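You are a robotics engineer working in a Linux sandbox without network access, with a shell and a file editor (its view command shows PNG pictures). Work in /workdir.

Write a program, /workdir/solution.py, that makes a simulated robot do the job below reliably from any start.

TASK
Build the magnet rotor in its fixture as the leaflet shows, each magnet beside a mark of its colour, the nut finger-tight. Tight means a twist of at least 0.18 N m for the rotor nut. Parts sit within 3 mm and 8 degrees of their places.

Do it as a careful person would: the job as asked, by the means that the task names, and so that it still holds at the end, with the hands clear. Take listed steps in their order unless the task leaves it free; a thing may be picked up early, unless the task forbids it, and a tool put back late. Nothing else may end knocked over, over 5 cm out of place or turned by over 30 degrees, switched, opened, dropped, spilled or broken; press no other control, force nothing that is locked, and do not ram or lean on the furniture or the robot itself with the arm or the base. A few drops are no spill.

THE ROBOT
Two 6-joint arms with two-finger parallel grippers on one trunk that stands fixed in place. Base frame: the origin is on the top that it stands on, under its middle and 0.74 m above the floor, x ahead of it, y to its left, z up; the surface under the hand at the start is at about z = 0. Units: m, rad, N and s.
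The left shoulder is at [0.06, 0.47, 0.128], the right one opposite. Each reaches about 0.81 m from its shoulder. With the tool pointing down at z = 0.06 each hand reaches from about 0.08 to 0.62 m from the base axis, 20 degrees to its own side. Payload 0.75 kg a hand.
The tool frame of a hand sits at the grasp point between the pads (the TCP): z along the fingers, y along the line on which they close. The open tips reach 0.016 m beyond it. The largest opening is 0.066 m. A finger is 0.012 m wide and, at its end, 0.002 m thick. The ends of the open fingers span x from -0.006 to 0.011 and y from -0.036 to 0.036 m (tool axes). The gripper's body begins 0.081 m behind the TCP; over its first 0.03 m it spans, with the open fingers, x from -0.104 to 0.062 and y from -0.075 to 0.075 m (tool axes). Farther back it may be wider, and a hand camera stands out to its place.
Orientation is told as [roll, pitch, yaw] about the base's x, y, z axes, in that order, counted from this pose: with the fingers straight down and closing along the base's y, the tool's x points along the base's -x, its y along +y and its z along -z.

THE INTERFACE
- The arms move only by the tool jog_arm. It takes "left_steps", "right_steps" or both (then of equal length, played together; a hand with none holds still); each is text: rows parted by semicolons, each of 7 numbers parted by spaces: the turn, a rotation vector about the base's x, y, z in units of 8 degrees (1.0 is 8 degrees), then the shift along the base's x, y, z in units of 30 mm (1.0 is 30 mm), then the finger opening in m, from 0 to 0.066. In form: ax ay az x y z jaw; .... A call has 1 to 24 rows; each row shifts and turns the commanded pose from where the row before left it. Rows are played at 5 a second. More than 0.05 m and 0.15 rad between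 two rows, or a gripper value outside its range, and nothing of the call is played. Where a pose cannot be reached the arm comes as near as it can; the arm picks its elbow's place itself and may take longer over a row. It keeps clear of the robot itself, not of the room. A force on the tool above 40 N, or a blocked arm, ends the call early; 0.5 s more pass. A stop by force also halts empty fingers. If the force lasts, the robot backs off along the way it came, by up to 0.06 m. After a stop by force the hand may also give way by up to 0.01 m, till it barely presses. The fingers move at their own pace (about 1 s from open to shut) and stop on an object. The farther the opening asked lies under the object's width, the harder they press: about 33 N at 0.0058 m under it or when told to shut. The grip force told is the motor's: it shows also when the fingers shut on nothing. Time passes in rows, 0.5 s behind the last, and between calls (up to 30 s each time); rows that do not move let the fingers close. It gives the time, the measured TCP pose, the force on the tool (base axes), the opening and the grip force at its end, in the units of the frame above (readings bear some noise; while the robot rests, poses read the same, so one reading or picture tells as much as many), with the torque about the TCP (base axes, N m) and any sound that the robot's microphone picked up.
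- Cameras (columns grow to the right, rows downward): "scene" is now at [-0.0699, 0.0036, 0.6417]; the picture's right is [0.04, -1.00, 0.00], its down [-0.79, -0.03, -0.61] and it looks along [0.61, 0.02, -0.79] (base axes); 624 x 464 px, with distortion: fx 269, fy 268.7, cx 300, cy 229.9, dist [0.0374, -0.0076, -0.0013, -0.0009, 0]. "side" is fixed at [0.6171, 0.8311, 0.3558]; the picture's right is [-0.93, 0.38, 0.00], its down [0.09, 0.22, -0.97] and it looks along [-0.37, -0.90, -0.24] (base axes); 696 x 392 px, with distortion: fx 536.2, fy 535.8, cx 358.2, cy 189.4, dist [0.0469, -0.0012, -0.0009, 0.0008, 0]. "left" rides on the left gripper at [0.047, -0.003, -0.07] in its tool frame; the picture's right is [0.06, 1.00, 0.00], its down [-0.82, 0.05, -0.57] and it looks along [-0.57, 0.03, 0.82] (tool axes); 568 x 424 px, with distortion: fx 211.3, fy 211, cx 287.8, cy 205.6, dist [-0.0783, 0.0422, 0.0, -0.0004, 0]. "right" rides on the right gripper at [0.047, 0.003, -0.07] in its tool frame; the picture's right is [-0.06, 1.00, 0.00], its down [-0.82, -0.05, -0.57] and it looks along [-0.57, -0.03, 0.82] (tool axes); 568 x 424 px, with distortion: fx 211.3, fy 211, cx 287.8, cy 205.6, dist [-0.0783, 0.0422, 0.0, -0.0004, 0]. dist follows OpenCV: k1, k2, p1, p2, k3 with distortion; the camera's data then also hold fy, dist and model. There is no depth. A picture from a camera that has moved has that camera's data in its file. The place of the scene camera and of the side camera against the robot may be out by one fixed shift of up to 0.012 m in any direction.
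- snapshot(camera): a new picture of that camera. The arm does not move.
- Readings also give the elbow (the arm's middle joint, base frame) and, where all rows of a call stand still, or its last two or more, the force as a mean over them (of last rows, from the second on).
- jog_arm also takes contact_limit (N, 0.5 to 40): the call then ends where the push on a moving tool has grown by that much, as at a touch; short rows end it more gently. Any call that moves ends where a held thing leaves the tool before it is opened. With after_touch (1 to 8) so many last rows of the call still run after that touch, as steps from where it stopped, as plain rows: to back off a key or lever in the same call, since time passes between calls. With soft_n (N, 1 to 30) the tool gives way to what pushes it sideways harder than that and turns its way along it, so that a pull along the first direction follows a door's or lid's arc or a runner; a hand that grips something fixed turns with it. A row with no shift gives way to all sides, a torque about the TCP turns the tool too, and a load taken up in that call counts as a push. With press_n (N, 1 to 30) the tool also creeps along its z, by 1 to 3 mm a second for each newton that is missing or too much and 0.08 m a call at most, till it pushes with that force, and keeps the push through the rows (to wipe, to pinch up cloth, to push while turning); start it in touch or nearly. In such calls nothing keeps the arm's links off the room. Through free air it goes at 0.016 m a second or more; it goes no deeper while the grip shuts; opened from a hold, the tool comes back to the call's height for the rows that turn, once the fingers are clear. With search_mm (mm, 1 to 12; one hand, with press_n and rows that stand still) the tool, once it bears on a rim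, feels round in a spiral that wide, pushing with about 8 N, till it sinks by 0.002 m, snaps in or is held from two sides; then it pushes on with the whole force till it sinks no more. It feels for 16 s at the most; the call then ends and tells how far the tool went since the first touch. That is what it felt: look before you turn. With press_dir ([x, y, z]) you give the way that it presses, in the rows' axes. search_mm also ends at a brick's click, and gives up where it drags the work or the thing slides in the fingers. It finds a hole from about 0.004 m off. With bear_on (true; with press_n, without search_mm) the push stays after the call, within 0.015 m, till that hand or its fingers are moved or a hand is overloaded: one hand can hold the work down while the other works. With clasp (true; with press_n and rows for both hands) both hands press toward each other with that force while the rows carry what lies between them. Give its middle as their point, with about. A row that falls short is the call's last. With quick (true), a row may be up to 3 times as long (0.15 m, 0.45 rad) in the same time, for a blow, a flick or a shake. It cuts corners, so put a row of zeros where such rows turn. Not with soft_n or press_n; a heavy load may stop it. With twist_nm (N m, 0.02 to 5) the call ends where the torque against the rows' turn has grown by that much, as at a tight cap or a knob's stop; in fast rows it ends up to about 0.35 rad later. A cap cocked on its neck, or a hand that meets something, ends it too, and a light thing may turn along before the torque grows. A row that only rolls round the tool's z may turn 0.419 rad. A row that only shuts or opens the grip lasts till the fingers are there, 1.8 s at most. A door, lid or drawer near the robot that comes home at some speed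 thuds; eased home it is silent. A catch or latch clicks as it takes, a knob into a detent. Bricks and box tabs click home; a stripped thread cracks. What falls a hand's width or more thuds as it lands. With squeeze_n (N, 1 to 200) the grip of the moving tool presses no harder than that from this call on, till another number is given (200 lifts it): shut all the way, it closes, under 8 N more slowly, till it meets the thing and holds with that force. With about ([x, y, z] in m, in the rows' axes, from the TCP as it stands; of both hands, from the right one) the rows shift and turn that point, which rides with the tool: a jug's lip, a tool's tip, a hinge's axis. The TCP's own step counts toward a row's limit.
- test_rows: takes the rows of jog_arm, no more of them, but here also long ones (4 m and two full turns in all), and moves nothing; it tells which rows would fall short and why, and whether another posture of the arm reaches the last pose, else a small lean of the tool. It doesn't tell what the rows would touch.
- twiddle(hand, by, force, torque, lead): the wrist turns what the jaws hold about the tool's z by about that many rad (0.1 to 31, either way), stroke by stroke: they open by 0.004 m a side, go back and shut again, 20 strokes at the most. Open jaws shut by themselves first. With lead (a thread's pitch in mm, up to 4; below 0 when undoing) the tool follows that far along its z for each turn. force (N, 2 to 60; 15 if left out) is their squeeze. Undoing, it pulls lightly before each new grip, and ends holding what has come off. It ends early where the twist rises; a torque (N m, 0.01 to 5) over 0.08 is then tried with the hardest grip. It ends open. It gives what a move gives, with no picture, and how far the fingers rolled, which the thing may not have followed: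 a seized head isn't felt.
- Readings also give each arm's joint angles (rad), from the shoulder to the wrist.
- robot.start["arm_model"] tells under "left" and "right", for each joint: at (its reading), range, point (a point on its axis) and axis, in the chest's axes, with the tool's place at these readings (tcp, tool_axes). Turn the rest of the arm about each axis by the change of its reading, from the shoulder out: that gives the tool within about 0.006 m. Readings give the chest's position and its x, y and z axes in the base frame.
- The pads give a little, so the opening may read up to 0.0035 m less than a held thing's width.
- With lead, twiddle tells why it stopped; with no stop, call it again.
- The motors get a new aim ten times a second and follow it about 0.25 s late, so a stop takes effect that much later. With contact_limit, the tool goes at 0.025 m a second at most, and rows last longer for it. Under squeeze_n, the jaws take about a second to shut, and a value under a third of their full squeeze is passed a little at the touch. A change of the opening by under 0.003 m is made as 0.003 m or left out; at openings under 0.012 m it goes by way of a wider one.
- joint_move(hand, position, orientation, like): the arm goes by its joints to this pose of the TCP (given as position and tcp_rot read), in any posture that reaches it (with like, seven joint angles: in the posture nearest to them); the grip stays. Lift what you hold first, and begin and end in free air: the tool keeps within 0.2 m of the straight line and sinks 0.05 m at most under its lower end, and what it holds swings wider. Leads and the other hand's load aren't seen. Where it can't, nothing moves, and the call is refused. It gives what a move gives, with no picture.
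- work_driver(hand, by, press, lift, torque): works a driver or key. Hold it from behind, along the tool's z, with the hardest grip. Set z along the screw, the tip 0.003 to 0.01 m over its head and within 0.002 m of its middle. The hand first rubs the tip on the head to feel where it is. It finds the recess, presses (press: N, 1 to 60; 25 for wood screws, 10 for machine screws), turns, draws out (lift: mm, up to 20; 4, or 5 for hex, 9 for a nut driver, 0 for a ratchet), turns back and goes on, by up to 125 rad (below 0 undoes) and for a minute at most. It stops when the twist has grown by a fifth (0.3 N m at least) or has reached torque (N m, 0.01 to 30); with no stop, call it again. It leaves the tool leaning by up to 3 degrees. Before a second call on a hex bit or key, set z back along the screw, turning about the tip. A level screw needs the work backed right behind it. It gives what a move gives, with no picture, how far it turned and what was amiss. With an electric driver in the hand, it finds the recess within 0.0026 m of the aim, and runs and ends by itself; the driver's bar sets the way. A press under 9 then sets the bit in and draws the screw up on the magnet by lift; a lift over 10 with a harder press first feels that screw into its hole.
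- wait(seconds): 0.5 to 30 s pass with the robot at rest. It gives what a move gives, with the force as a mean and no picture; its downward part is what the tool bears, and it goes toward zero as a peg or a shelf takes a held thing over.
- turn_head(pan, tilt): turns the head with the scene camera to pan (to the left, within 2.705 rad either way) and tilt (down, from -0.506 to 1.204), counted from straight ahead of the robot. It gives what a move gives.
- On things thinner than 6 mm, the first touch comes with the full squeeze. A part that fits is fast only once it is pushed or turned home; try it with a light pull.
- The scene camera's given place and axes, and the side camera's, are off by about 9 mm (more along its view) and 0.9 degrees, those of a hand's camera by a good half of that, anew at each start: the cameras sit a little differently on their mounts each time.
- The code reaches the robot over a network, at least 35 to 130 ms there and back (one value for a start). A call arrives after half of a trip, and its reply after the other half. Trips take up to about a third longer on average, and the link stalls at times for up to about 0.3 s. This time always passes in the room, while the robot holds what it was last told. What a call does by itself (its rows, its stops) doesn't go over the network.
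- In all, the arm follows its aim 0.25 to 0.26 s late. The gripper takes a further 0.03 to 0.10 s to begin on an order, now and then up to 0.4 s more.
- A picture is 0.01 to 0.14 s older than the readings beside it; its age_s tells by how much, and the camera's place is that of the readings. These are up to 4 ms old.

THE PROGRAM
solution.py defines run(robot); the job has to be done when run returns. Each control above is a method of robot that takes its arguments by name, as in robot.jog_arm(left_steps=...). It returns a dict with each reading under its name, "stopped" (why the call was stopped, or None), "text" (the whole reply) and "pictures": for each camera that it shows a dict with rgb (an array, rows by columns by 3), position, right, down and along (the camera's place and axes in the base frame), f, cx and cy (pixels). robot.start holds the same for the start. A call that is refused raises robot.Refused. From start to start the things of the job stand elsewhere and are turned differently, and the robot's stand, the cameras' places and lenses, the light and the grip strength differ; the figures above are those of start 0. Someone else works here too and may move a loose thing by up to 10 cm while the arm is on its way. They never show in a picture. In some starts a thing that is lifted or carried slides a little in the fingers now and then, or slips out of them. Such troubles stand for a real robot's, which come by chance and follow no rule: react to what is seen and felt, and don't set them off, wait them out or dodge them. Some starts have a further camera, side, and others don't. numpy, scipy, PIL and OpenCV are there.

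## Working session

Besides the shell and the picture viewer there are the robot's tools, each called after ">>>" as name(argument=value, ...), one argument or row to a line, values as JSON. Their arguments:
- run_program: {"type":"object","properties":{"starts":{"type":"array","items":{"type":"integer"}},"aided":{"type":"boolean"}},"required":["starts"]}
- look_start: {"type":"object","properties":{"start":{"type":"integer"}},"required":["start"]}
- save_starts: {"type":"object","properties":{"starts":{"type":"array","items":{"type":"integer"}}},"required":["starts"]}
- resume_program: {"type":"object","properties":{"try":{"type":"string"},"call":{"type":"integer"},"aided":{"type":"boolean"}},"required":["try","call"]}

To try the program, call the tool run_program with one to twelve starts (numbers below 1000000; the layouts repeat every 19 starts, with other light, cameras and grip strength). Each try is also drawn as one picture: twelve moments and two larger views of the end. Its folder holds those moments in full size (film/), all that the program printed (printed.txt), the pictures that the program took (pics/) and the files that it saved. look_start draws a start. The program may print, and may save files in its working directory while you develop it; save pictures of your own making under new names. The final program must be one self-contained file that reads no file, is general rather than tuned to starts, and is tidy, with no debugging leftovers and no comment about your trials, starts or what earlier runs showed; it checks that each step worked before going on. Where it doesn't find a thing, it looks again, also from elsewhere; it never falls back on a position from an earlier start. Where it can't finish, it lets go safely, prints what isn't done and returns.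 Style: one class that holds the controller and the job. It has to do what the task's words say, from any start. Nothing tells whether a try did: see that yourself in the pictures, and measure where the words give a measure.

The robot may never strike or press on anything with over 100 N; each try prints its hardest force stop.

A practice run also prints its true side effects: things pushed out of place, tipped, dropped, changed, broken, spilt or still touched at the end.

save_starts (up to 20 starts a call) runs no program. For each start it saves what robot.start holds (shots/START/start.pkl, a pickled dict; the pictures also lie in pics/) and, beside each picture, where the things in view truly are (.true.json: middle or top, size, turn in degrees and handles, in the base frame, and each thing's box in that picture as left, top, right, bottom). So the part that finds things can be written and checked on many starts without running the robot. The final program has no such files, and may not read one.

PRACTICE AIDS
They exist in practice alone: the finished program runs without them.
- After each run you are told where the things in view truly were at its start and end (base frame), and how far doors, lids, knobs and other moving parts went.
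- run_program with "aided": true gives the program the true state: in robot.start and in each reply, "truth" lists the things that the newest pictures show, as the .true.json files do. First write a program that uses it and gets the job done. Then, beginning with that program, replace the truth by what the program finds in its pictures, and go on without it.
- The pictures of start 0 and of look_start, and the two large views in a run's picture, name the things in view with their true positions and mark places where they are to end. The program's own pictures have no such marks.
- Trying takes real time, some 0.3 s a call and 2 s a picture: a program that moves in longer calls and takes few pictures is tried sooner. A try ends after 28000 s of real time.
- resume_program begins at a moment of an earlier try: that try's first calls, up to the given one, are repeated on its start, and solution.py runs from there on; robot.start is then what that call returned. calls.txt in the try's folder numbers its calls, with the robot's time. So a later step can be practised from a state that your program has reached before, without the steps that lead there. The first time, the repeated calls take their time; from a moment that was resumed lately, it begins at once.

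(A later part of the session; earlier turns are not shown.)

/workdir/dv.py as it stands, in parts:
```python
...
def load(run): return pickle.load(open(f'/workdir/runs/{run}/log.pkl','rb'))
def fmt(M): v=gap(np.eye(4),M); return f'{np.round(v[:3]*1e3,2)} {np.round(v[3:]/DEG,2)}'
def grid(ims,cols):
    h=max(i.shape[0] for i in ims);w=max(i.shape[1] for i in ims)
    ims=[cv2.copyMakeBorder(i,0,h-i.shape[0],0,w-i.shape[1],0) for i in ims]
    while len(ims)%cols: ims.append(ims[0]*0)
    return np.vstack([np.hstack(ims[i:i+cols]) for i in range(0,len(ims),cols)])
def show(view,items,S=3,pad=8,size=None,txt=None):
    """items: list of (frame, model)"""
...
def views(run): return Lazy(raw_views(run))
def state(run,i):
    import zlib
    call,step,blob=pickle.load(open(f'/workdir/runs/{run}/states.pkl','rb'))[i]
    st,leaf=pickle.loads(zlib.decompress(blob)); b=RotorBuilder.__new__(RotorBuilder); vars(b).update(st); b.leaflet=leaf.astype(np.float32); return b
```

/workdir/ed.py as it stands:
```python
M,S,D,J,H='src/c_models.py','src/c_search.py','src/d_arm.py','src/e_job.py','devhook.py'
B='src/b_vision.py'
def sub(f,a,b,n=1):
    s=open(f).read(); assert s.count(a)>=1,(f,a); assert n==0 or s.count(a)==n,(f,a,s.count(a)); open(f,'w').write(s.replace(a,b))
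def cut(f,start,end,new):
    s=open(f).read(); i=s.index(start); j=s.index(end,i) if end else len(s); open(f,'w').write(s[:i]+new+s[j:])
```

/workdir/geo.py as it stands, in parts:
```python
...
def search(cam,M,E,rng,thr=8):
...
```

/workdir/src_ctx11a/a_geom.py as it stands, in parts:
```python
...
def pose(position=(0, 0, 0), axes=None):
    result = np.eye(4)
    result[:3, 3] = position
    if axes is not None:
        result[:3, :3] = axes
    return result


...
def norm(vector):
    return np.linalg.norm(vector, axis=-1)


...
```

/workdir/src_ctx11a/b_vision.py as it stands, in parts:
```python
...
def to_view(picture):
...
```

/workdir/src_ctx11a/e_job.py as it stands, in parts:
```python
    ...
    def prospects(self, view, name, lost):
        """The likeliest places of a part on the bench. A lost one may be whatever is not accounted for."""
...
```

```bash
cd /workdir; awk '/===== nut/{f=1} f' runs/060_start129/log.txt | cut -c1-170 | grep -v "^!!!!! the nut is not" | head -70; grep -m1 survey runs/060_start129/log.txt
```

```text
===== nut None [35]
   TEXT 2324.1 stops so far: 2, the hardest at 48 N
   TEXT 2327.4 stops so far: 2, the hardest at 48 N
   TEXT 2329.2 stops so far: 2, the hardest at 48 N
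   TEXT 2330.7 stops so far: 2, the hardest at 48 N
   TEXT 2331.8 stops so far: 2, the hardest at 48 N
2332 survey fixture[112  44] tray[  77 -163] stand[100 212] nut[178  26]
2332 plan_pick nut left direct=False lean 32
   TEXT 2338.7 stops so far: 2, the hardest at 48 N
   TEXT 2342.1 stops so far: 2, the hardest at 48 N
   TEXT 2343.8 stops so far: 2, the hardest at 48 N
   TEXT 2345.8 stops so far: 2, the hardest at 48 N
2346 sight #234 l nut_edges q0.41 NONE [172.5  35.   -5.5] [ 0.4  1.3 -0. ]
===== nut None [36]
   TEXT 2347.8 stops so far: 2, the hardest at 48 N
   TEXT 2353.3 stops so far: 2, the hardest at 48 N
   TEXT 2357.9 stops so far: 2, the hardest at 48 N
   TEXT 2359.6 stops so far: 2, the hardest at 48 N
   TEXT 2361.0 stops so far: 2, the hardest at 48 N
   TEXT 2362.1 stops so far: 2, the hardest at 48 N
2362 survey fixture[112  44] tray[  77 -163] stand[100 212] nut[-200 -120]
2362 plan_pick nut right direct=True lean 0
   TEXT 2367.4 stops so far: 2, the hardest at 48 N
   TEXT 2369.2 stops so far: 2, the hardest at 48 N
   TEXT 2371.1 stops so far: 2, the hardest at 48 N
2371 sight #235 r nut_edges q0.09 NONE [-218.6 -115.     0.9] [-0.  0.  0.]
===== nut None [37]
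   TEXT 2373.1 stops so far: 2, the hardest at 48 N
   TEXT 2377.6 stops so far: 2, the hardest at 48 N
   TEXT 2379.4 stops so far: 2, the hardest at 48 N
   TEXT 2380.9 stops so far: 2, the hardest at 48 N
   TEXT 2382.0 stops so far: 2, the hardest at 48 N
2382 survey fixture[112  44] tray[  77 -163] stand[100 212] nut[-200  262]
2382 plan_pick nut left direct=True lean 0
   TEXT 2387.2 stops so far: 2, the hardest at 48 N
   TEXT 2388.9 stops so far: 2, the hardest at 48 N
   TEXT 2390.9 stops so far: 2, the hardest at 48 N
2391 sight #236 l nut_edges q0.21 NONE [-218.4  237.7    5.3] [-6.7  5.8  0.1]
===== nut None [38]
   TEXT 2392.9 stops so far: 2, the hardest at 48 N
   TEXT 2397.7 stops so far: 2, the hardest at 48 N
   TEXT 2399.3 stops so far: 2, the hardest at 48 N
2399 travel miss [-1.5 -1.3  5.3]
   TEXT 2400.7 stops so far: 2, the hardest at 48 N
   TEXT 2401.7 stops so far: 2, the hardest at 48 N
2402 survey fixture[112  44] tray[  77 -163] stand[100 212] nut[-200   94]
2402 plan_pick nut left direct=True lean 0
   TEXT 2406.8 stops so far: 2, the hardest at 48 N
   TEXT 2408.6 stops so far: 2, the hardest at 48 N
   TEXT 2410.6 stops so far: 2, the hardest at 48 N
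2411 sight #237 l nut_edges q0.17 NONE [-210.4  126.5    0.7] [-0.1  0.6 -0. ]
===== nut None [39]
   TEXT 2412.6 stops so far: 2, the hardest at 48 N
   TEXT 2416.9 stops so far: 2, the hardest at 48 N
   TEXT 2418.9 stops so far: 2, the hardest at 48 N
   TEXT 2420.4 stops so far: 2, the hardest at 48 N
   TEXT 2421.5 stops so far: 2, the hardest at 48 N
2422 survey fixture[112  44] tray[  77 -163] stand[100 212] nut[-200  -84]
2422 plan_pick nut right direct=True lean 0
   TEXT 2426.9 stops so far: 2, the hardest at 48 N
   TEXT 2428.8 stops so far: 2, the hardest at 48 N
   TEXT 2430.8 stops so far: 2, the hardest at 48 N
2431 sight #238 r nut_edges q0.00 NONE [-203.   -74.3    0. ] [0. 0. 0.]
===== nut None [40]
   TEXT 2432.7 stops so far: 2, the hardest at 48 N
   TEXT 2437.2 stops so far: 2, the hardest at 48 N
   TEXT 2439.0 stops so far: 2, the hardest at 48 N
   TEXT 2440.3 stops so far: 2, the hardest at 48 N
   TEXT 2441.4 stops so far: 2, the hardest at 48 N
2441 survey fixture[112  44] tray[  77 -163] stand[100 212] nut[-200 -294]
10 survey fixture[112  44] tray[  74 -168] shaft[158 304] core[244 130] ring[268 334] nut[178  26] stand[100 212]
```

```bash
cd /workdir && cat -n src/c_search.py
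```

```text
     1	
     2	
     3	# ---------------------------------------------------------------- coarse search over the whole table
     4	
     5	CELL = 0.002
     6	CELLS = np.stack(np.meshgrid(np.arange(-0.2, 0.76, CELL), np.arange(-0.56, 0.56, CELL), [0.0], indexing="ij"), -1)[:, :, 0]
     7	
     8	
     9	def plan(view, height):
    10	    """The picture laid out on a level plane, as maps from 0 to 1 of what each cell looks like."""
    11	    pixels = project(view, CELLS + height * Z)
    12	    seen = in_sight(view, pixels) & (apply(inverse(view.pose), CELLS + height * Z)[..., 2] > 0.05)
    13	    red, green, blue = np.moveaxis(np.log(sample(view.image, pixels) + 12), -1, 0)
    14	    table = seen & (green - red > 0.12) & (green > blue - 0.05)
    15	    if table.sum() < 500:
    16	        table = seen | ~seen
    17	    warm, light = red - green - np.median((red - green)[table]), green - np.median(green[table])
    18	    yellow = (red + green) / 2 - blue - np.median(((red + green) / 2 - blue)[table])
    19	    maps = dict(thing=(warm - 0.05) / 0.13, light=light / 2 + 0.5, yellow=(yellow - 0.05) / 0.25,
    20	                glare=(red - 5.35) / 0.15, red=(red - green - 0.25) / 0.25, blue=(blue - green - 0.15) / 0.2)
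    21	    return SimpleNamespace(**{name: (np.clip(cells, 0, 1) * seen).astype(np.float32) for name, cells in maps.items()})
    22	
    23	
    24	def band(cells, inner, outer):
    25	    """For each cell, the mean of a map between two distances from it."""
    26	    steps = np.arange(-int(outer / CELL), int(outer / CELL) + 1) * CELL
    27	    distance = np.hypot(steps[:, None], steps)
    28	    kernel = ((distance >= inner) & (distance <= outer)).astype(np.float32)
    29	    return cv2.filter2D(cells, -1, kernel / kernel.sum())
    30	
    31	
    32	def patch(cells, half_x, half_y, x=0.0, y=0.0):
    33	    """For each cell, the mean of a map over an oblong at some offset from it."""
    34	    means = cv2.blur(cells, (2 * round(half_y / CELL) + 1, 2 * round(half_x / CELL) + 1))
    35	    return np.roll(means, (-round(x / CELL), -round(y / CELL)), (0, 1))
    36	
    37	
    38	def likeness(view, name):
    39	    """For each cell, how much the picture looks as if the named thing stood there."""
    40	    if name == "fixture":
    41	        top = plan(view, PLATE_TOP)
    42	        ends = np.minimum(*(patch(top.thing * (1 - top.light), 0.025, 0.008, 0, side * 0.048) for side in (1, -1)))
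    43	        label = patch(top.yellow * top.thing, 0.003, 0.024, -0.038) - patch(top.yellow, 0.003, 0.024, -0.026)
    44	        return np.minimum(2 * ends, 1) * (label + 0.3) * (1.1 - band(top.thing, 0.08, 0.09))
    45	    if name == "tray":
    46	        top = plan(view, 0.036)
    47	        return np.minimum(patch(top.red, 0.01, 0.05, -0.026), patch(top.blue, 0.01, 0.05, 0.026)) * 4
    48	    if name in COLOURS:
    49	        return band(getattr(plan(view, 0.025), name), 0, 0.006)
    50	    if name == "anything":
    51	        top = plan(view, 0.025)
    52	        return (band(top.thing, 0, 0.012) + band(top.thing, 0, 0.024)) / 2 - band(top.thing, 0.06, 0.07)
    53	    if name == "stand":
    54	        foot, top = plan(view, 0.005), plan(view, STAND_TOP)
    55	        hole = band(top.light, 0.011, 0.016) - band(top.light, 0, 0.005)
    56	        return (patch(foot.thing * np.minimum(2.2 * foot.light, 1), 0.028, 0.028) - band(foot.thing, 0.05, 0.06)
    57	                - band(foot.yellow, 0, 0.028) + 2 * np.minimum(hole, 0.3))
    58	    if name == "nut":
    59	        top = plan(view, NUT_HEIGHT)
    60	        hole = band(top.light, 0.008, 0.011) - band(top.light, 0, 0.004)
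    61	        return (band(top.thing, 0.007, 0.012) - 1.5 * band(top.thing, 0.017, 0.023) - band(top.yellow, 0, 0.012)
    62	                + 2 * np.minimum(hole, 0.3) - 0.2)
    63	    top = plan(view, {"shaft": COLLAR_TOP, "core": CORE_HEIGHT, "ring": RING_HEIGHT}[name])
    64	    body, brass = np.maximum(top.thing, top.blue), top.thing * np.maximum(top.yellow, top.glare)
    65	    disc = band(body, 0.012, 0.027) - band(body, 0.032, 0.038)
    66	    if name == "core":
    67	        slots = band(top.light, 0.025, 0.028) + band(top.light, 0.011, 0.016) - 2 * band(top.light, 0.019, 0.023)
    68	        hole = band(top.light, 0.011, 0.016) - band(top.light, 0, 0.005)
    69	        return disc - band(brass, 0.018, 0.024) + np.minimum(2 * slots, 0.2) + np.minimum(2 * hole, 0.2) - 0.2
    70	    disc = (disc + band(brass, 0.013, 0.026) - band(brass, 0.031, 0.036)) / 2
    71	    if name == "ring":
    72	        return disc * (0.7 + 0.3 * np.minimum(6 * (band(top.light, 0.012, 0.018) - band(top.light, 0, 0.005)), 1))
    73	    thread = plan(view, 0.105)
    74	    return disc * (0.7 + 0.3 * band(thread.thing * (1 - np.maximum(thread.yellow, thread.glare)), 0, 0.005))
    75	
    76	
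    77	def leaflet_distance(view):
    78	    """For each cell, how far it lies outside the stretch of table that the standing leaflet covers."""
    79	    top = plan(view, 0.0)
    80	    paper = (cv2.blur(top.thing * (top.light > 0.42) * (CELLS[..., 0] > 0.2), (5, 5)) > 0.5).astype(np.uint8)
    81	    paper = cv2.morphologyEx(paper, cv2.MORPH_OPEN, np.ones((7, 7), np.uint8))
    82	    outlines = cv2.findContours(paper, cv2.RETR_EXTERNAL, cv2.CHAIN_APPROX_SIMPLE)[0]
    83	    large = [outline for outline in outlines if cv2.contourArea(outline) * CELL ** 2 > 0.012]
    84	    paper = cv2.drawContours(np.zeros_like(paper), large, -1, 1, cv2.FILLED)
    85	    paper = cv2.morphologyEx(paper, cv2.MORPH_OPEN, cv2.getStructuringElement(cv2.MORPH_ELLIPSE, (35, 35)))
    86	    outside, inside = (np.minimum(cv2.distanceTransform(cells, cv2.DIST_L2, 5), 500) for cells in (1 - paper, paper))
    87	    return (outside - inside) * CELL - 0.008
    88	
    89	
    90	def cell_of(points):
    91	    index = np.clip(np.round((points - CELLS[0, 0])[..., :2] / CELL), 0, np.array(CELLS.shape[:2]) - 1)
    92	    return tuple(np.moveaxis(index.astype(int), -1, 0))
    93	
    94	
    95	def peaks(scores, count, least):
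    96	    """The best places on a map of scores, each with its score."""
    97	    scores, places = scores.copy(), []
    98	    while len(places) < count and scores.max() > least:
    99	        places.append((CELLS[np.unravel_index(scores.argmax(), scores.shape)], scores.max()))
   100	        scores[norm(CELLS - places[-1][0]) < 0.03] = 0
   101	    return places
```

```bash
cd /workdir && cat > t67.py <<'EOF'
from dv import *
V=views('060_start129'); ims=[]
for i in range(234,len(V)):
    t,v,fr=V[i]
    if t=='nut_edges' and norm(fr[0][:2,3]-[.175,.032])<.05:
        print(i,fmt(fr[0])); ims.append(show(v,[(fr[0],nut_edges),(pose([.175,.032,0]),nut_edges)],S=4,pad=45,size=420,txt=str(i)))
V=views('060_start128')
for i in range(len(V)):
    t,v,fr=V[i]
    if t=='ring_edges' and norm(fr[0][:2,3]-[.341,.117])<.06:
        print(i,fmt(fr[0])); ims.append(show(v,[(fr[0],ring_edges)],S=4,pad=45,size=420,txt='r'+str(i)))
cv2.imwrite('v/a.png',grid(ims,3))
EOF
python t67.py; awk '/===== ring/{f=1} f' runs/060_start128/log.txt | cut -c1-190 | grep -v "^!!!!! the ring is not" | head -90
```

```text
234 [172.49  35.    -5.52] [ 0.35  1.34 -0.  ]
194 [348.16 116.4   -0.62] [ 0.03 -0.56 -0.09]
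195 [344.67 116.55  -1.01] [-0.73 -2.95  0.37]
196 [342.4  117.32  -0.72] [-1.   -2.13  0.37]
===== ring None [20]
1593 survey fixture[258 112] tray[ 227 -110] stand[250 282] ring[346 136] nut[340  16]
1593 plan_pick ring left direct=False lean 17
1602 sight #194 l ring_edges q0.99 [ 0.3 -2.4 -0.6] [ 0.  -0.6 -0.1]
1602 plan_pick ring left direct=False lean 17
1608 sight #195 l ring_edges q0.91 [-3.4  0.2 -1. ] [-0.7 -3.   0.4]
1610 sight #196 l ring_edges q0.91 [-1.7  0.7 -0.7] [-1.  -2.1  0.4]
1611 sink None (-0.6,-0.4,12.6|3) (-0.4,-0.4,8.3|4) F4 e1.37
1616 sink None (-0.4,-0.4,8.3|4) (-0.6,-0.1,6.7|4) (-0.6,-0.1,5.3|4) (-0.7,0.1,3.6|4) (-0.6,-0.0,0.9|3) (-0.5,-0.0,-0.4|3) F4 e1.38
1620 held #197 ring q0.87 w55.3 [ 0.8  0.1 -0.8] [ 0.6 -2.1 -0. ]
   DROP ring [320. 117.  66.]
   TRUTH dropped [([341, 117, 5], -150.0, 0)]
!!!!! test drop ['fp2', 'advance', 'fetch', 'g', 'put_down', 'tr2']
===== ring None [21]
1638 survey fixture[258 112] tray[ 227 -110] stand[250 282] ring[504 -68] nut[340  16]
1638 plan_pick ring right direct=False lean 32
1649 sight #198 r ring_edges q0.19 NONE [522.3 -90.9  12.5] [-0.1 -0.4 -0. ]
===== ring None [22]
1656 travel miss [ 0.2 -0.8  7.7]
1659 survey fixture[258 112] tray[ 227 -110] stand[250 282] ring[476 294] nut[340  16]
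1659 plan_pick ring left direct=False lean 32
1668 sight #199 l ring_edges q0.12 NONE [493.9 278.4   3. ] [ 0.3 -0.2  0. ]
===== ring None [23]
1677 survey fixture[258 112] tray[ 227 -110] stand[250 282] ring[502 -48] nut[340  16]
1677 plan_pick ring right direct=False lean 32
1688 sight #200 r ring_edges q0.24 NONE [500.9 -22.8   5.5] [ 6.5 -1.8  2.6]
===== ring None [24]
1696 travel miss [ 0.8 -0.2  5.3]
1699 survey fixture[258 112] tray[ 227 -110] stand[250 282] ring[  88 -358] nut[340  16]
1699 plan_pick ring right direct=False lean 32
1709 sight #201 r ring_edges q0.16 NONE [  77.  -391.8    6.7] [-0.  -0.2  0. ]
===== ring None [25]
1718 travel miss [0.1 0.5 6. ]
1720 survey fixture[258 112] tray[ 227 -110] stand[250 282] ring[478 274] nut[340  16]
1720 plan_pick ring left direct=False lean 32
1729 sight #202 l ring_edges q0.24 NONE [481.1 229.1  -0.2] [0.  0.1 0. ]
===== ring None [26]
1738 survey fixture[258 112] tray[ 227 -110] stand[250 282] ring[-198  316] nut[340  16]
1738 plan_pick ring left direct=True lean 0
1748 travel miss [4.7 2.2 0.7]
1748 sight #203 l ring_edges q0.00 NONE [-196.5  299.1    0. ] [0. 0. 0.]
===== ring None [27]
1764 travel miss [0.6 0.9 5.6]
1769 survey fixture[258 112] tray[ 227 -110] stand[250 282] ring[-132  -62] nut[338  16]
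1769 plan_pick ring right direct=False lean 0
1779 sight #204 r ring_edges q0.00 NONE [-136.8  -63.1    0. ] [0. 0. 0.]
===== ring None [28]
1788 travel miss [-3.2 -3.7 -1.6]
1792 survey fixture[258 112] tray[ 227 -110] stand[250 282] ring[-200   60] nut[338  18]
1792 plan_pick ring left direct=True lean 0
   TEXT 1798.9 left hand out of reach, approached as far as the arm can: row 2 (row 2: the arm would meet the robot's body; short by 0.006 m and 0.0 rad)
!!!!! the left arm was stopped: it came too near the robot's body ['fp2', 'advance', 'fetch', 'pick_loose', 'tr2', 'g', 'travel', 'glide', 'play']
===== ring None [29]
   TEXT 1802.0 left hand out of reach, approached as far as the arm can: row 2 (row 2: the arm would meet the robot's body; short by 0.005 m and 0.017 rad)
!!!!! the left arm was stopped: it came too near the robot's body ['fp2', 'advance', 'fetch', 'g', 'survey', 'overviews', 'park', 'tr2', 'g', 'travel', 'glide', 'play']
===== ring None [30]
   TEXT 1804.8 left hand out of reach, approached as far as the arm can: row 1 (row 1: the arm would meet the robot's body; short by 0.027 m and 0.122 rad)
!!!!! the left arm was stopped: it came too near the robot's body ['fp2', 'advance', 'fetch', 'g', 'survey', 'overviews', 'park', 'tr2', 'g', 'travel', 'glide', 'play']
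===== ring None [31]
   TEXT 1807.7 left hand out of reach, approached as far as the arm can: row 1 (row 1: the arm would meet the robot's body; short by 0.026 m and 0.122 rad)
!!!!! the left arm was stopped: it came too near the robot's body ['fp2', 'advance', 'fetch', 'g', 'survey', 'overviews', 'park', 'tr2', 'g', 'travel', 'glide', 'play']
===== ring None [32]
   TEXT 1810.5 left hand out of reach, approached as far as the arm can: row 1 (row 1: the arm would meet the robot's body; short by 0.025 m and 0.122 rad)
!!!!! the left arm was stopped: it came too near the robot's body ['fp2', 'advance', 'fetch', 'g', 'survey', 'overviews', 'park', 'tr2', 'g', 'travel', 'glide', 'play']
===== ring None [33]
   TEXT 1813.5 left hand out of reach, approached as far as the arm can: row 1 (row 1: the arm would meet the robot's body; short by 0.023 m and 0.087 rad)
!!!!! the left arm was stopped: it came too near the robot's body ['fp2', 'advance', 'fetch', 'g', 'survey', 'overviews', 'park', 'tr2', 'g', 'travel', 'glide', 'play']
===== ring None [34]
   TEXT 1816.7 left hand out of reach, approached as far as the arm can: row 1 (row 1: the arm would meet the robot's body; short by 0.025 m and 0.087 rad)
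!!!!! the left arm was stopped: it came too near the robot's body ['fp2', 'advance', 'fetch', 'g', 'survey', 'overviews', 'park', 'tr2', 'g', 'travel', 'glide', 'play']
===== ring None [35]
   TEXT 1820.9 left hand out of reach, approached as far as the arm can: row 1 (row 1: the arm would meet the robot's body; short by 0.026 m and 0.087 rad)
!!!!! the left arm was stopped: it came too near the robot's body ['fp2', 'advance', 'fetch', 'g', 'survey', 'overviews', 'park', 'tr2', 'g', 'travel', 'glide', 'play']
   TEXT 1821.8 left hand out of reach, approached as far as the arm can: row 1 (row 1: the arm would meet the robot's body; short by 0.013 m and 0.017 rad)
   TEXT 1822.6 left hand out of reach, approached as far as the arm can: row 1 (row 1: the arm would meet the robot's body; short by 0.012 m and 0.017 rad)
   TEXT 1823.5 left hand out of reach, approached as far as the arm can: row 1 (row 1: the arm would meet the robot's body; short by 0.013 m and 0.017 rad)
   TEXT 1824.3 left hand out of reach, approached as far as the arm can: row 1 (row 1: the arm would meet the robot's body; short by 0.013 m and 0.017 rad)
```

View /workdir/v/a.png

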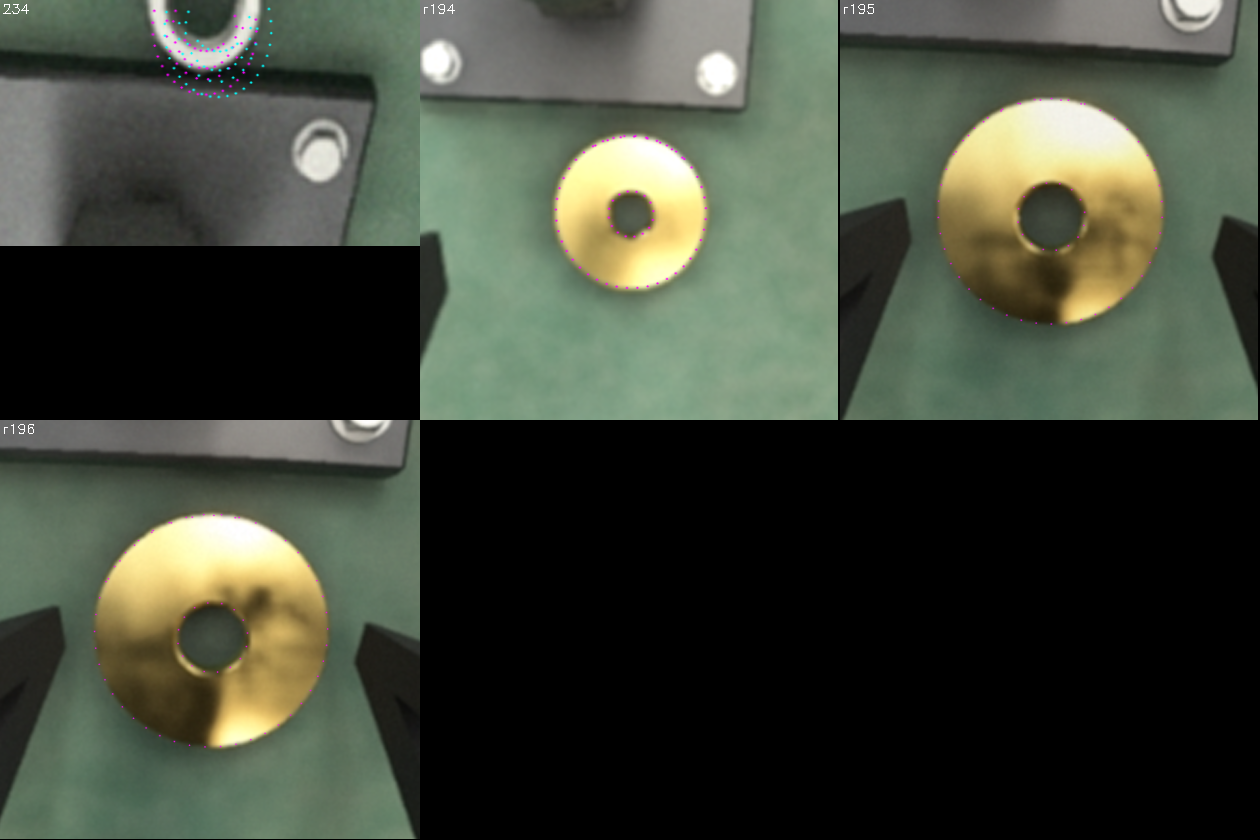

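```bash
cd /workdir && awk '/DROP nut/{f=1} f' runs/060_start130/log.txt | cut -c1-170 | grep -v -E "^!!!!! the nut is not|=====|travel miss|plan_pick" | sed 's/fixture.*stand\[[0-9 -]*\]//' | head -34; echo; cut -c1-200 runs/060_start131/log.txt | sed -n '28,46p'; ls runs/060_start128/pics | head -8; ls runs/060_start128/pics | wc -l; ls runs/060_start128/pics | grep -c scene
```

```text
   DROP nut [ 267. -211.   66.]
   TRUTH dropped [([247, -213, 12], -10.0, 90)]
!!!!! test drop ['fp2', 'advance', 'fetch', 'g', 'put_down', 'tr2']
1649 survey  nut[438 184]
1658 sight #209 l nut_edges q0.38 NONE [446.3 208.5 -21.1] [  0.6   0.1 -21.9]
1667 survey  nut[ 498 -172]
1677 sight #210 r nut_edges q0.31 NONE [ 501.1 -174.6    0.9] [ -0.2  -0.6 -21.9]
1687 survey  nut[440 164]
1696 sight #211 l nut_edges q0.24 NONE [453.8 135.4   7.2] [  0.   -0.  -21.9]
1705 survey  nut[ 178 -234]
1712 sight #212 r nut_edges q0.47 NONE [ 213.4 -267.9    1. ] [ -0.3   0.3 -21.9]
1721 survey  nut[  96 -366]
1732 sight #213 r nut_edges q0.26 NONE [ 100.3 -369.1  -12.3] [ -0.5  -0.4 -21.9]
1742 survey  nut[212 -40]
1751 sight #214 l nut_edges q0.44 NONE [227.9 -46.3 -12. ] [ -0.1   1.3 -21.9]
1761 survey  nut[ 320 -164]
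1770 sight #215 r nut_edges q0.57 [-17.8   8.5 -15.8] [ 1.9 -0.1 -0. ]
1778 sight #216 r nut_edges q0.41 NONE [ 314.  -137.8  -13.3] [-0.8 -0.7  3.5]
!!!!! the nut is no longer where it was ['fp2', 'advance', 'fetch', 'pick_loose']
1792 survey  nut[ 320 -164]
1802 sight #217 r nut_edges q0.42 NONE [ 309.1 -149.   -14.5] [1.  0.1 3.5]
1813 survey  nut[ 494 -152]
1823 sight #218 r nut_edges q0.35 NONE [ 519.6 -137.2  -10.3] [-3.8  3.3  3.4]
1834 survey  nut[-152  104]
1844 sight #219 l nut_edges q0.25 NONE [-134.8  131.    -6.8] [ 5.3 -6.2  3.1]
   TEXT 1847.7 left hand out of reach, approached as far as the arm can: row 3 (row 3: the arm would meet the robot's body; short by 0.029 m and 0.14 rad)
!!!!! the left arm was stopped: it came too near the robot's body ['fp2', 'advance', 'fetch', 'g', 'survey', 'overviews', 'park', 'tr2', 'g', 'travel', 'glide', 'play']
   TEXT 1850.5 left hand out of reach, approached as far as the arm can: row 1 (row 1: the arm would meet the robot's body; short by 0.026 m and 0.105 rad)
!!!!! the left arm was stopped: it came too near the robot's body ['fp2', 'advance', 'fetch', 'g', 'survey', 'overviews', 'park', 'tr2', 'g', 'travel', 'glide', 'play']
   TEXT 1851.3 left hand out of reach, approached as far as the arm can: row 1 (row 1: the arm would meet the robot's body; short by 0.01 m and 0.017 rad)
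!!!!! the left arm was stopped: it came too near the robot's body ['fp2', 'advance', 'free_hands', 'rise', 'glide', 'play']
   TEXT 1852.1 left hand out of reach, approached as far as the arm can: row 1 (row 1: the arm would meet the robot's body; short by 0.013 m and 0.017 rad)
!!!!! the left arm was stopped: it came too near the robot's body ['fp2', 'advance', 'free_hands', 'rise', 'glide', 'play']
   TEXT 1852.9 left hand out of reach, approached as far as the arm can: row 1 (row 1: the arm would meet the robot's body; short by 0.013 m and 0.017 rad)

   TRUTH dropped [([243, 82, 23], -46.0, 107)]
!!!!! test drop ['fp2', 'advance', 'mount', 'tr2']
===== shaft None [1]
89 survey fixture[160 -62] tray[ 122 -272] stand[156 110] shaft[256  80] core[134 310] ring[ 70 116] nut[ 210 -320]
89 plan_pick shaft left direct=True lean 0
98 sight #17 l shaft_edges q0.43 NONE [241.6  76.6   8. ] [-2.   0.2 -0.1]
98 find_fallen #18 shaft [290. 123.  17.] z[-0.66 -0.72 -0.22] y[ 0.74 -0.67 -0.01]
137 near #19 q0.53 [-2.6 -1.2 11.6] [ 0.4 -0.2 -0.7] z[-0.66 -0.71 -0.23] floor -9.3 lean 0 j[ 1.16  0.36  1.6   0.02  1.19 -1.15]
138 near #20 q0.63 [-2.1 -0.7 10. ] [ 2.8 -2.8  0.5] z[-0.65 -0.71 -0.29] floor -6.9 lean 0 j[ 1.17  0.37  1.62  0.02  1.16 -1.16]
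146 sink None (0.9,0.6,34.6|5) (1.2,-0.1,29.1|3) (0.7,-1.2,26.4|3) (0.2,-0.3,22.0|4) (0.2,-0.6,18.6|4) (-0.5,-0.4,14.4|5) (-1.1,-0.4,10.5|4) (-0.4,-0.8,7.4|4) F5 e1.65
151 sink None (-0.4,-0.8,7.4|4) (-0.7,-0.3,5.4|4) (0.0,0.4,3.4|4) (0.3,0.2,1.3|4) (0.4,0.1,-0.3|4) F4 e1.66
152 grasp w15.0
154 held #21 shaft q0.07 w15.0 [0. 0. 0.] [0. 0. 0.]
!!!!! there is no free spot for the shaft ['fp2', 'advance', 'fetch', 'pick_loose', 'rs2', 'rescue', 'g', 'put_down', 'plan_spot']
===== shaft None [2]
!!!!! there is no free spot for the shaft ['fp2', 'advance', 'free_hands', 'g', 'put_down', 'plan_spot']
===== shaft None [3]
!!!!! there is no free spot for the shaft ['fp2', 'advance', 'free_hands', 'g', 'put_down', 'plan_spot']
===== shaft None [4]
000_left.json
000_left.png
000_right.json
000_right.png
000_scene.json
000_scene.png
000_side.json
000_side.png
488
66
```

```bash
cd /workdir && cat -n src/b_vision.py | sed -n 1,120p
```

```text
     1	# ---------------------------------------------------------------- pictures and edge fitting
     2	
     3	GAMMA = 2.2
     4	BENCH_HUE = np.array([-0.18, 0.0, -0.17])
     5	
     6	
     7	def balanced(rgb):
     8	    """A picture freed of its colour cast, by the green of the bench top. Glare stays white."""
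     9	    rgb = np.asarray(rgb, np.float32)
    10	    logs = np.log(rgb[::4, ::4].reshape(-1, 3) + 10)
    11	    hues = logs - logs[:, 1:2]
    12	    bench = (logs.argmax(1) == 1) & (hues.sum(1) < -0.2) & (logs[:, 1] > 4.3)
    13	    cast = np.median(hues[bench], 0) - BENCH_HUE if bench.mean() > 0.03 else np.zeros(3)
    14	    return np.clip(rgb * np.exp(-1.06 * np.clip(cast, -0.2, 0.2)), 255 - 2 * (255 - rgb), 255).astype(np.float32)
    15	
    16	
    17	def to_view(picture):
    18	    axes = Rotation.from_matrix(np.c_[picture["right"], picture["down"], picture["along"]]).as_matrix()
    19	    image = balanced(picture["rgb"])
    20	    return SimpleNamespace(image=image, light=image ** GAMMA, pose=pose(picture["position"], axes),
    21	                           focus=np.array([picture["f"], picture.get("fy", picture["f"])]),
    22	                           middle=np.array([picture["cx"], picture["cy"]]),
    23	                           lens=np.array(picture.get("dist", np.zeros(5)), float), hidden=None)
    24	
    25	
    26	def project(view, points):
    27	    local = apply(inverse(view.pose), points)
    28	    x, y = (np.clip(local[..., i] / np.maximum(local[..., 2], 1e-3), -2.2, 2.2) for i in (0, 1))
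    29	    r = x * x + y * y
    30	    k1, k2, p1, p2, k3 = view.lens
    31	    scale = 1 + r * (k1 + r * (k2 + r * k3))
    32	    bent = [x * scale + 2 * p1 * x * y + p2 * (r + 2 * x * x), y * scale + p1 * (r + 2 * y * y) + 2 * p2 * x * y]
    33	    return np.stack(bent, -1) * view.focus + view.middle
    34	
    35	
    36	def sample(image, pixels):
    37	    grid = pixels.astype(np.float32).reshape(-1, pixels.shape[-2], 2)
    38	    values = cv2.remap(image, grid[..., 0], grid[..., 1], cv2.INTER_LINEAR, borderMode=cv2.BORDER_REPLICATE)
    39	    return values.reshape(pixels.shape[:-1] + image.shape[2:])
    40	
    41	
    42	def in_sight(view, pixels):
    43	    size = np.array(view.image.shape[1::-1])
    44	    inside = ((pixels > 2) & (pixels < size - 3)).all(-1)
    45	    if view.hidden is not None:
    46	        column, row = np.moveaxis(np.clip(pixels, 0, size - 1).astype(int), -1, 0)
    47	        inside &= view.hidden[row, column] == 0
    48	    return inside
    49	
    50	
    51	def hide(view, *solids):
    52	    """The same view with the convex hulls of some point sets marked as covered."""
    53	    hidden = np.zeros(view.image.shape[:2], np.uint8) if view.hidden is None else view.hidden.copy()
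    54	    for points in solids:
    55	        hull = cv2.convexHull(np.round(project(view, points)).astype(np.int32))
    56	        cv2.fillConvexPoly(hidden, hull, 1)
    57	        cv2.polylines(hidden, [hull], True, 1, 4)
    58	    return SimpleNamespace(**{**vars(view), "hidden": hidden})
    59	
    60	
    61	def outline_pixels(view, frame, edges):
    62	    """Where edge points fall in the picture, with the outward normal and the tangent there."""
    63	    pixels = project(view, apply(frame, edges[:, :3]))
    64	    along = project(view, apply(frame, edges[:, :3] + 1e-4 * edges[:, 3:6])) - pixels
    65	    along /= norm(along)[:, None] + 1e-12
    66	    return pixels, np.c_[-along[:, 1], along[:, 0]], along
    67	
    68	
    69	def trace(view, frame, edges, reach):
    70	    """The picture's edge next to each model point, within reach pixels, of the colour step it asks for."""
    71	    pixels, out, along = outline_pixels(view, frame, edges)
    72	    steps = np.arange(-reach - 2, reach + 2.1, 0.5)
    73	    strip = (pixels[:, None, None] + steps[:, None, None] * out[:, None, None]
    74	             + np.array([-1.5, -0.5, 0.5, 1.5])[:, None] * along[:, None, None])
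    75	    profile = sample(view.light, strip).mean(2)
    76	    level = (profile.mean((1, 2), keepdims=True) + 20 ** GAMMA) ** (1 - 1 / GAMMA)
    77	    change = (profile[:, 5:-1] - profile[:, 1:-5]) / (GAMMA * level)
    78	    slope = np.where(edges[:, 6:].any(1)[:, None], (change * edges[:, None, 6:]).sum(-1), 0.4 * norm(change))
    79	    steps, middle = steps[4:-4], slope[:, 1:-1]
    80	    peaks = (middle >= slope[:, 2:]) & (middle > slope[:, :-2]) & (middle > 3)
    81	    merit = peaks * np.sqrt(np.abs(middle)) * np.exp(-0.5 * (steps / reach) ** 2)
    82	    best, rows = merit.argmax(1), np.arange(len(edges))
    83	    before, at, after = (slope[rows, best + i] for i in range(3))
    84	    offset = steps[best] + 0.25 * (before - after) / np.minimum(before - 2 * at + after, -1e-6) * (merit.max(1) > 0)
    85	    visible = in_sight(view, pixels)
    86	    return pixels + offset[:, None] * out, out, visible & (merit.max(1) > 0), visible
    87	
    88	
    89	def fit(view, model, guess, doubt, reaches=(4, 3, 2, 1.5)):
    90	    """Pose of a model from its edges. doubt: how far the guess may be out along and about its own axes.
    91	
    92	    Returns the pose and the share of the visible edge points that agree with it."""
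    93	    six, doubt = np.zeros(6), np.asarray(doubt, float)
    94	    for reach in reaches:
    95	        edges = model(apply(inverse(guess @ twist(six)), view.pose[:3, 3]))
    96	        found, out, good, visible = trace(view, guess @ twist(six), edges, reach)
    97	        if good.sum() < 8:
    98	            return guess, 0.0
    99	
   100	        def misses(values):
   101	            return ((project(view, apply(guess @ twist(values), edges[good, :3])) - found[good]) * out[good]).sum(1)
   102	
   103	        slopes = np.array([(misses(six + 1e-5 * unit) - misses(six)) / 1e-5 for unit in np.eye(6)]).T
   104	        for _ in range(5):
   105	            miss = misses(six)
   106	            weight = 1 / (1 + (miss / (reach / 4)) ** 2) / max(0.8, reach / 2) ** 2
   107	            six -= np.linalg.solve(slopes.T @ (slopes * weight[:, None]) + np.diag(doubt ** -2),
   108	                                   slopes.T @ (weight * miss) + six / doubt ** 2)
   109	    agree = np.sum(np.abs(misses(six)) < 0.8)
   110	    return guess @ twist(six), agree / max(visible.sum(), 0.3 * len(edges))
   111	
   112	
   113	def support(view, frame, model):
   114	    """How much of a model's colour steps the picture shows at this very pose."""
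   115	    edges = model(apply(inverse(frame), view.pose[:3, 3]))
   116	    if not len(edges):
   117	        return 0.0
   118	    pixels, out, _ = outline_pixels(view, frame, edges)
   119	    left, right = sample(view.image, np.stack([pixels - 1.2 * out, pixels + 1.2 * out]))
   120	    return np.clip(((right - left) * edges[:, 6:]).sum(1), -8, 12) @ in_sight(view, pixels)
```

```bash
cd /workdir && ls runs/060_start130/pics | grep scene.png | tr '\n' ' '; echo; sed -n 1,12p runs/060_start130/calls.txt | cut -c1-160; cat runs/060_start130/pics/$(ls runs/060_start130/pics | grep scene.json | tail -1) | head -c 700; grep -l "TRUTH dropped" runs/*/log.txt | tr '\n' ' '
```

```text
000_scene.png 007_scene.png 009_scene.png 080_scene.png 082_scene.png 1025_scene.png 1053_scene.png 1055_scene.png 1089_scene.png 1156_scene.png 1184_scene.png 1186_scene.png 1196_scene.png 1206_scene.png 1216_scene.png 121_scene.png 1226_scene.png 1236_scene.png 1246_scene.png 1260_scene.png 1270_scene.png 1280_scene.png 1282_scene.png 152_scene.png 198_scene.png 203_scene.png 209_scene.png 277_scene.png 367_scene.png 399_scene.png 401_scene.png 501_scene.png 503_scene.png 545_scene.png 550_scene.png 590_scene.png 595_scene.png 778_scene.png 780_scene.png 824_scene.png 829_scene.png 866_scene.png 871_scene.png 
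1 1.8 s jog_arm
2 1.9 s snapshot
3 5.3 s jog_arm
4 5.3 s snapshot
5 7.6 s turn_head
6 7.7 s snapshot
7 9.0 s turn_head
8 9.0 s snapshot
9 12.8 s jog_arm
10 14.6 s jog_arm
11 16.6 s jog_arm
12 16.6 s snapshot
{"position": [-0.0858, 0.0001, 0.626], "right": [0.0017, -1.0, 0.0], "down": [-0.8916, -0.0015, -0.4529], "along": [0.4529, 0.0007, -0.8916], "f": 292.4, "cx": 300.0, "cy": 229.9, "fy": 292.1, "dist": [0.0374, -0.0076, -0.0013, -0.0009, 0], "model": "radial", "age_s": 0.033}runs/049_start77/log.txt runs/049_start78/log.txt runs/049_start81/log.txt runs/049_start82/log.txt runs/054_start120/log.txt runs/054_start121/log.txt runs/054_start122/log.txt runs/054_start123/log.txt runs/054_start124/log.txt runs/054_start125/log.txt runs/060_start126/log.txt runs/060_start127/log.txt runs/060_start128/log.txt runs/060_start129/log.txt runs/060_start130/log.txt runs/060_start131/log.txt 
```

```bash
cd /workdir && cat > t68.py <<'EOF'
from dv import *
import re,json,os,ast
FIX=[(.21,-.1),(.16,.05),(.11,0),(.21,.1),(.31,-.05),(.21,-.05),(.31,0),(.21,.05),(.36,.05),(.31,0),(.21,-.05),(.26,-.05),(.31,.05),(.21,0),(.26,.1),(.11,.05),(.26,-.1),(.16,-.05),(.31,0)]
def scene(run,n):
    p=json.load(open(f'runs/{run}/pics/{n:03d}_scene.json')); p['rgb']=cv2.imread(f'runs/{run}/pics/{n:03d}_scene.png')[...,::-1]; return to_view(p)
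def cases():
    out=[]
    for f in sorted(glob.glob('runs/*/log.txt')):
        L=open(f).read().split('\n'); run=f.split('/')[1]
        for i,l in enumerate(L):
            if 'TRUTH dropped' in l:
                name=L[i-1].split()[1] if 'DROP' in L[i-1] else [x for x in L[:i] if 'DROP' in x][-1].split()[1]
                T=ast.literal_eval(l.split('dropped ')[1]); T=[t for t in T if not(t[0][2]==26 and t[2]==0)]
                idx=int(re.search(r'\[(\d+)\]',next(x for x in L[i:] if x.startswith(('=====','-----')))).group(1))
                call=pickle.load(open(f'runs/{run}/states.pkl','rb'))[idx][0]
                ns=sorted(int(os.path.basename(p).split('_')[0]) for p in glob.glob(f'runs/{run}/pics/*_scene.png')); ns=[n for n in ns if n>call+1]
                if T and ns: out.append((run,idx,name,ns[0],T[0]))
    return out
def truth_in_scene(b,run,T):
    return np.array(T[0][:2])/1e3+b.places['fixture'][:2]-FIX[int(run.split('start')[1])%19]
def evaluate(verbose=True):
    good=0;C=cases()
    for run,idx,name,n,T in C:
        b=state(run,idx); b.places.pop(name,None); v=scene(run,n); t=truth_in_scene(b,run,T)
        P=b.prospects(v,name,True); d=[norm(p[:2]-t) for p,_ in P]; ok=bool(d) and d[0]<.035; good+=ok
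        if verbose or not ok: print('ok ' if ok else 'BAD',run,name,T,' '.join(f'{np.round(p[:2]*1e3).astype(int)}{s:.2f}'+'*'*int(x<.035)+f'({x*1e3:.0f})'*int(x<.035) for (p,s),x in zip(P,d)))
    print(good,len(C))
if __name__=='__main__': evaluate()
EOF
python t68.py 2>&1 | cut -c1-150
```

```text
ok  049_start77 shaft ([175, 164, 60], -155.0, 0) [170 166]0.71*(1) [194 184]0.65*(29) [198 154]0.37*(30)
ok  049_start77 core ([99, 187, 24], 175.0, 8) [ 88 190]0.59*(7) [ 370 -216]0.36 [422 146]0.36
ok  049_start78 shaft ([259, 17, 25], 34.0, 103) [246  30]0.41*(29) [ 378 -262]0.39 [312 102]0.36
ok  049_start78 core ([221, 260, 20], -6.0, 0) [240 230]0.95*(25) [268 242]0.50 [ 378 -262]0.39
ok  049_start78 red ([190, -72, 9], -88.0, 90) [190 -80]0.78*(4)
ok  049_start78 blue ([-84, -191, 3], -152.0, 90) [ -96 -198]1.00*(15) [ -68 -186]0.66*(22)
BAD 049_start78 ring ([194, -50, 5], -31.0, 0) [250 -18]0.80 [ 378 -262]0.39 [312 102]0.36
BAD 049_start78 nut ([165, -162, 6], -179.0, 180) [ 226 -242]1.11 [-200 -102]0.40 [-200   60]0.40
ok  049_start81 shaft ([290, -297, 23], -118.0, 107) [ 284 -312]0.57*(11) [328  66]0.39 [ 430 -284]0.37
ok  049_start81 core ([85, 190, 29], -118.0, 90) [ 90 190]0.62*(10) [328  66]0.40 [ 430 -284]0.37
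ok  049_start81 red ([115, -132, 9], -90.0, 90) [ 106 -128]0.72*(9)
ok  049_start81 blue ([234, -200, 5], 174.0, 90) [ 212 -200]1.00*(18)
ok  049_start81 ring ([173, 284, 5], 106.0, 0) [176 278]0.99*(7) [158 254]0.51*(28) [328  66]0.39
ok  049_start81 nut ([276, -103, 6], 129.0, 180) [ 290 -100]1.00*(19) [328  66]0.39 [ 430 -284]0.37
ok  049_start82 shaft ([420, 318, 23], -117.0, 107) [448 322]0.55*(22) [-140   66]0.50 [-144 -114]0.49
BAD 054_start120 shaft ([490, 40, 23], 154.0, 107) [ 538 -110]0.42 [480  56]0.40*(29) [-142  -86]0.38
ok  054_start121 shaft ([456, 283, 23], -13.0, 107) [444 310]0.41*(17) [446 -68]0.40 [444 280]0.37*(13)
ok  054_start122 shaft ([431, 168, 60], 166.0, 0) [434 168]0.69*(5) [460 184]0.57*(28) [462 154]0.41*(26)
ok  054_start122 core ([530, 291, 20], -60.0, 0) [532 290]0.97*(6) [560 302]0.58*(26) [520 156]0.43
ok  054_start122 red ([228, -50, 3], 116.0, 90) [212 -42]1.00*(26) [230 -66]0.51*(15)
BAD 054_start122 blue ([346, -59, 9], -87.0, 90) 
ok  054_start122 ring ([137, 156, 5], 30.0, 0) [144 148]0.93*(6) [120 130]0.48*(35) [520 156]0.43
BAD 054_start122 nut ([347, -26, 12], -40.0, 90) [ 420 -178]0.80 [520 156]0.43 [ 604 -200]0.37
ok  054_start123 shaft ([237, 0, 33], 61.0, 63) [228  -4]0.56*(19) [ 490 -160]0.39 [460 218]0.39
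BAD 054_start123 core ([401, 205, 20], 15.0, 0) [362 282]1.01 [386 300]0.60 [390 270]0.42
ok  054_start123 red ([173, -99, 3], -58.0, 90) [ 156 -102]1.00*(27) [184 -90]0.79*(9)
ok  054_start123 blue ([390, -154, 3], 6.0, 90) [ 372 -160]1.00*(29) [ 396 -142]0.75*(13)
ok  054_start124 shaft ([329, -201, 30], 44.0, 114) [ 308 -186]0.76*(22) [ 336 -198]0.43*(9) [344  38]0.39
ok  054_start124 core ([61, -153, 20], 180.0, 0) [  56 -146]1.02*(4) [  74 -170]0.42*(26) [ 450 -326]0.38
ok  054_start124 red ([112, -149, 9], -85.0, 90) [ 104 -140]0.84*(8)
ok  054_start124 blue ([141, -182, 20], -83.0, 180) [ 134 -176]0.97*(5)
ok  054_start124 ring ([193, 240, 5], 26.0, 0) [196 242]0.99*(5) [172 224]0.55*(28) [ 450 -328]0.38
BAD 054_start125 shaft ([361, 105, 60], -106.0, 0) [228  44]0.70 [396 112]0.69*(18) [368 100]0.47*(12)
ok  054_start125 red ([21, -200, 9], -84.0, 90) [  26 -200]0.87*(13)
ok  054_start125 blue ([344, -211, 3], -149.0, 90) [ 338 -210]1.00*(24) [ 368 -206]0.39*(8)
ok  054_start125 ring ([223, 31, 12], -15.0, 164) [238  46]0.76*(15) [208  42]0.56*(35) [220  70]0.40
BAD 054_start125 nut ([388, -246, 6], 126.0, 0) [ 438 -220]0.90 [520 126]0.39 [ 520 -250]0.39
ok  060_start126 shaft ([366, 126, 60], 58.0, 0) [360 132]0.76*(4) [390 140]0.67*(28) [462 -52]0.42
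ok  060_start126 core ([140, 351, 20], -149.0, 0) [130 352]0.88*(9) [462 -52]0.42 [496 312]0.36
ok  060_start126 red ([300, -77, 9], -85.0, 90) [280 -72]0.83*(18)
ok  060_start126 blue ([319, -83, 9], -88.0, 90) [304 -78]0.61*(13)
BAD 060_start126 ring ([176, 113, 5], 128.0, 0) [122 156]0.96 [ 98 138]0.47 [462 -52]0.41
ok  060_start126 nut ([407, 19, 6], 61.0, 180) [404  30]0.61*(7) [462 -52]0.42 [496 312]0.36
ok  060_start127 shaft ([91, -180, 23], 160.0, 107) [  80 -158]0.54*(14) [ 412 -228]0.40 [360 126]0.38
ok  060_start127 core ([31, 330, 29], 104.0, 90) [ 30 340]0.45*(11) [ 412 -228]0.40 [360 126]0.38
ok  060_start128 shaft ([411, 434, 23], 151.0, 107) [404 442]0.70*(6) [380 422]0.47 [416 470]0.46*(25)
ok  060_start128 core ([20, 226, 20], 101.0, 0) [ 16 236]1.11*(3) [ 34 260]0.45*(27) [  4 264]0.42*(30)
ok  060_start128 red ([163, -30, 9], -87.0, 90) [156 -16]0.57*(5)
ok  060_start128 blue ([137, 2, 3], 68.0, 90) [122   6]1.00*(15)
BAD 060_start128 ring ([341, 117, 5], -150.0, 0) [504 -68]0.41 [478 286]0.37 [  88 -358]0.36
ok  060_start129 shaft ([243, 195, 23], 109.0, 107) [238 192]0.69*(8) [208 186]0.46 [268 188]0.41*(23)
BAD 060_start129 core ([194, 196, 20], -44.0, 0) [244 130]1.06 [272 142]0.52 [248 160]0.43
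ok  060_start129 red ([57, -63, 3], -93.0, 90) [ 50 -78]1.00*(13) [ 52 -48]0.68*(22)
ok  060_start129 blue ([157, -58, 9], -88.0, 90) [158 -62]0.58*(2)
BAD 060_start129 ring ([218, 268, 5], -167.0, 0) [268 334]0.89 [244 316]0.60 [272 304]0.38
ok  060_start130 shaft ([135, 108, 23], -89.0, 107) [158 110]0.49*(13) [438 184]0.40 [ 498 -172]0.38
ok  060_start130 core ([335, -4, 20], -29.0, 0) [370  18]0.86*(33) [438 178]0.39 [ 498 -174]0.37
ok  060_start130 red ([261, -248, 9], -113.0, 90) [ 244 -234]1.00*(30) [ 274 -240]0.78*(9)
ok  060_start130 blue ([205, -204, 3], 167.0, 90) [ 196 -202]1.00*(19) [ 208 -174]0.36*(31)
ok  060_start130 ring ([313, 170, 5], -34.0, 0) [326 170]0.96*(3) [298 158]0.56*(28) [438 184]0.39
ok  060_start130 nut ([247, -213, 12], -10.0, 90) [ 272 -220]0.90*(17) [438 178]0.39 [ 498 -172]0.37
ok  060_start131 shaft ([243, 82, 23], -46.0, 107) [256  80]0.44*(16) [ 352 -314]0.38 [ 90 364]0.35
50 62
```

```bash
cd /workdir && python - <<'EOF'
from ed import *
sub('t68.py','''                ns=sorted(int(os.path.basename(p).split('_')[0]) for p in glob.glob(f'runs/{run}/pics/*_scene.png')); ns=[n for n in ns if n>call+1]
''','''                pics=sorted(int(os.path.basename(p).split('_')[0]) for p in glob.glob(f'runs/{run}/pics/*.png')); pics=[n for n in pics if n]
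                C=[c.split() for c in open(f'runs/{run}/calls.txt')]; snaps=[k for k,c in enumerate(C) if c[3]=='snapshot']; assert len(snaps)==len(pics),(run,len(snaps),len(pics))
                ns=[n for k,n in zip(snaps,pics) if k>=call and C[k-1][3]=='turn_head']
''')
sub('t68.py',"if __name__=='__main__': evaluate()","if __name__=='__main__': evaluate(False)")
EOF
python t68.py 2>&1 | cut -c1-150
```

```text
BAD 054_start120 shaft ([490, 40, 23], 154.0, 107) [ 538 -110]0.41 [482  56]0.39*(27) [-142  -88]0.38
BAD 054_start122 blue ([346, -59, 9], -87.0, 90) 
BAD 054_start125 shaft ([361, 105, 60], -106.0, 0) [230  42]0.70 [396 112]0.69*(18) [368 100]0.47*(12)
BAD 060_start128 ring ([341, 117, 5], -150.0, 0) [504 -68]0.41 [476 294]0.37 [  88 -358]0.35
BAD 060_start130 nut ([247, -213, 12], -10.0, 90) [438 184]0.39 [ 498 -172]0.37 [ 178 -234]0.35
57 62
```

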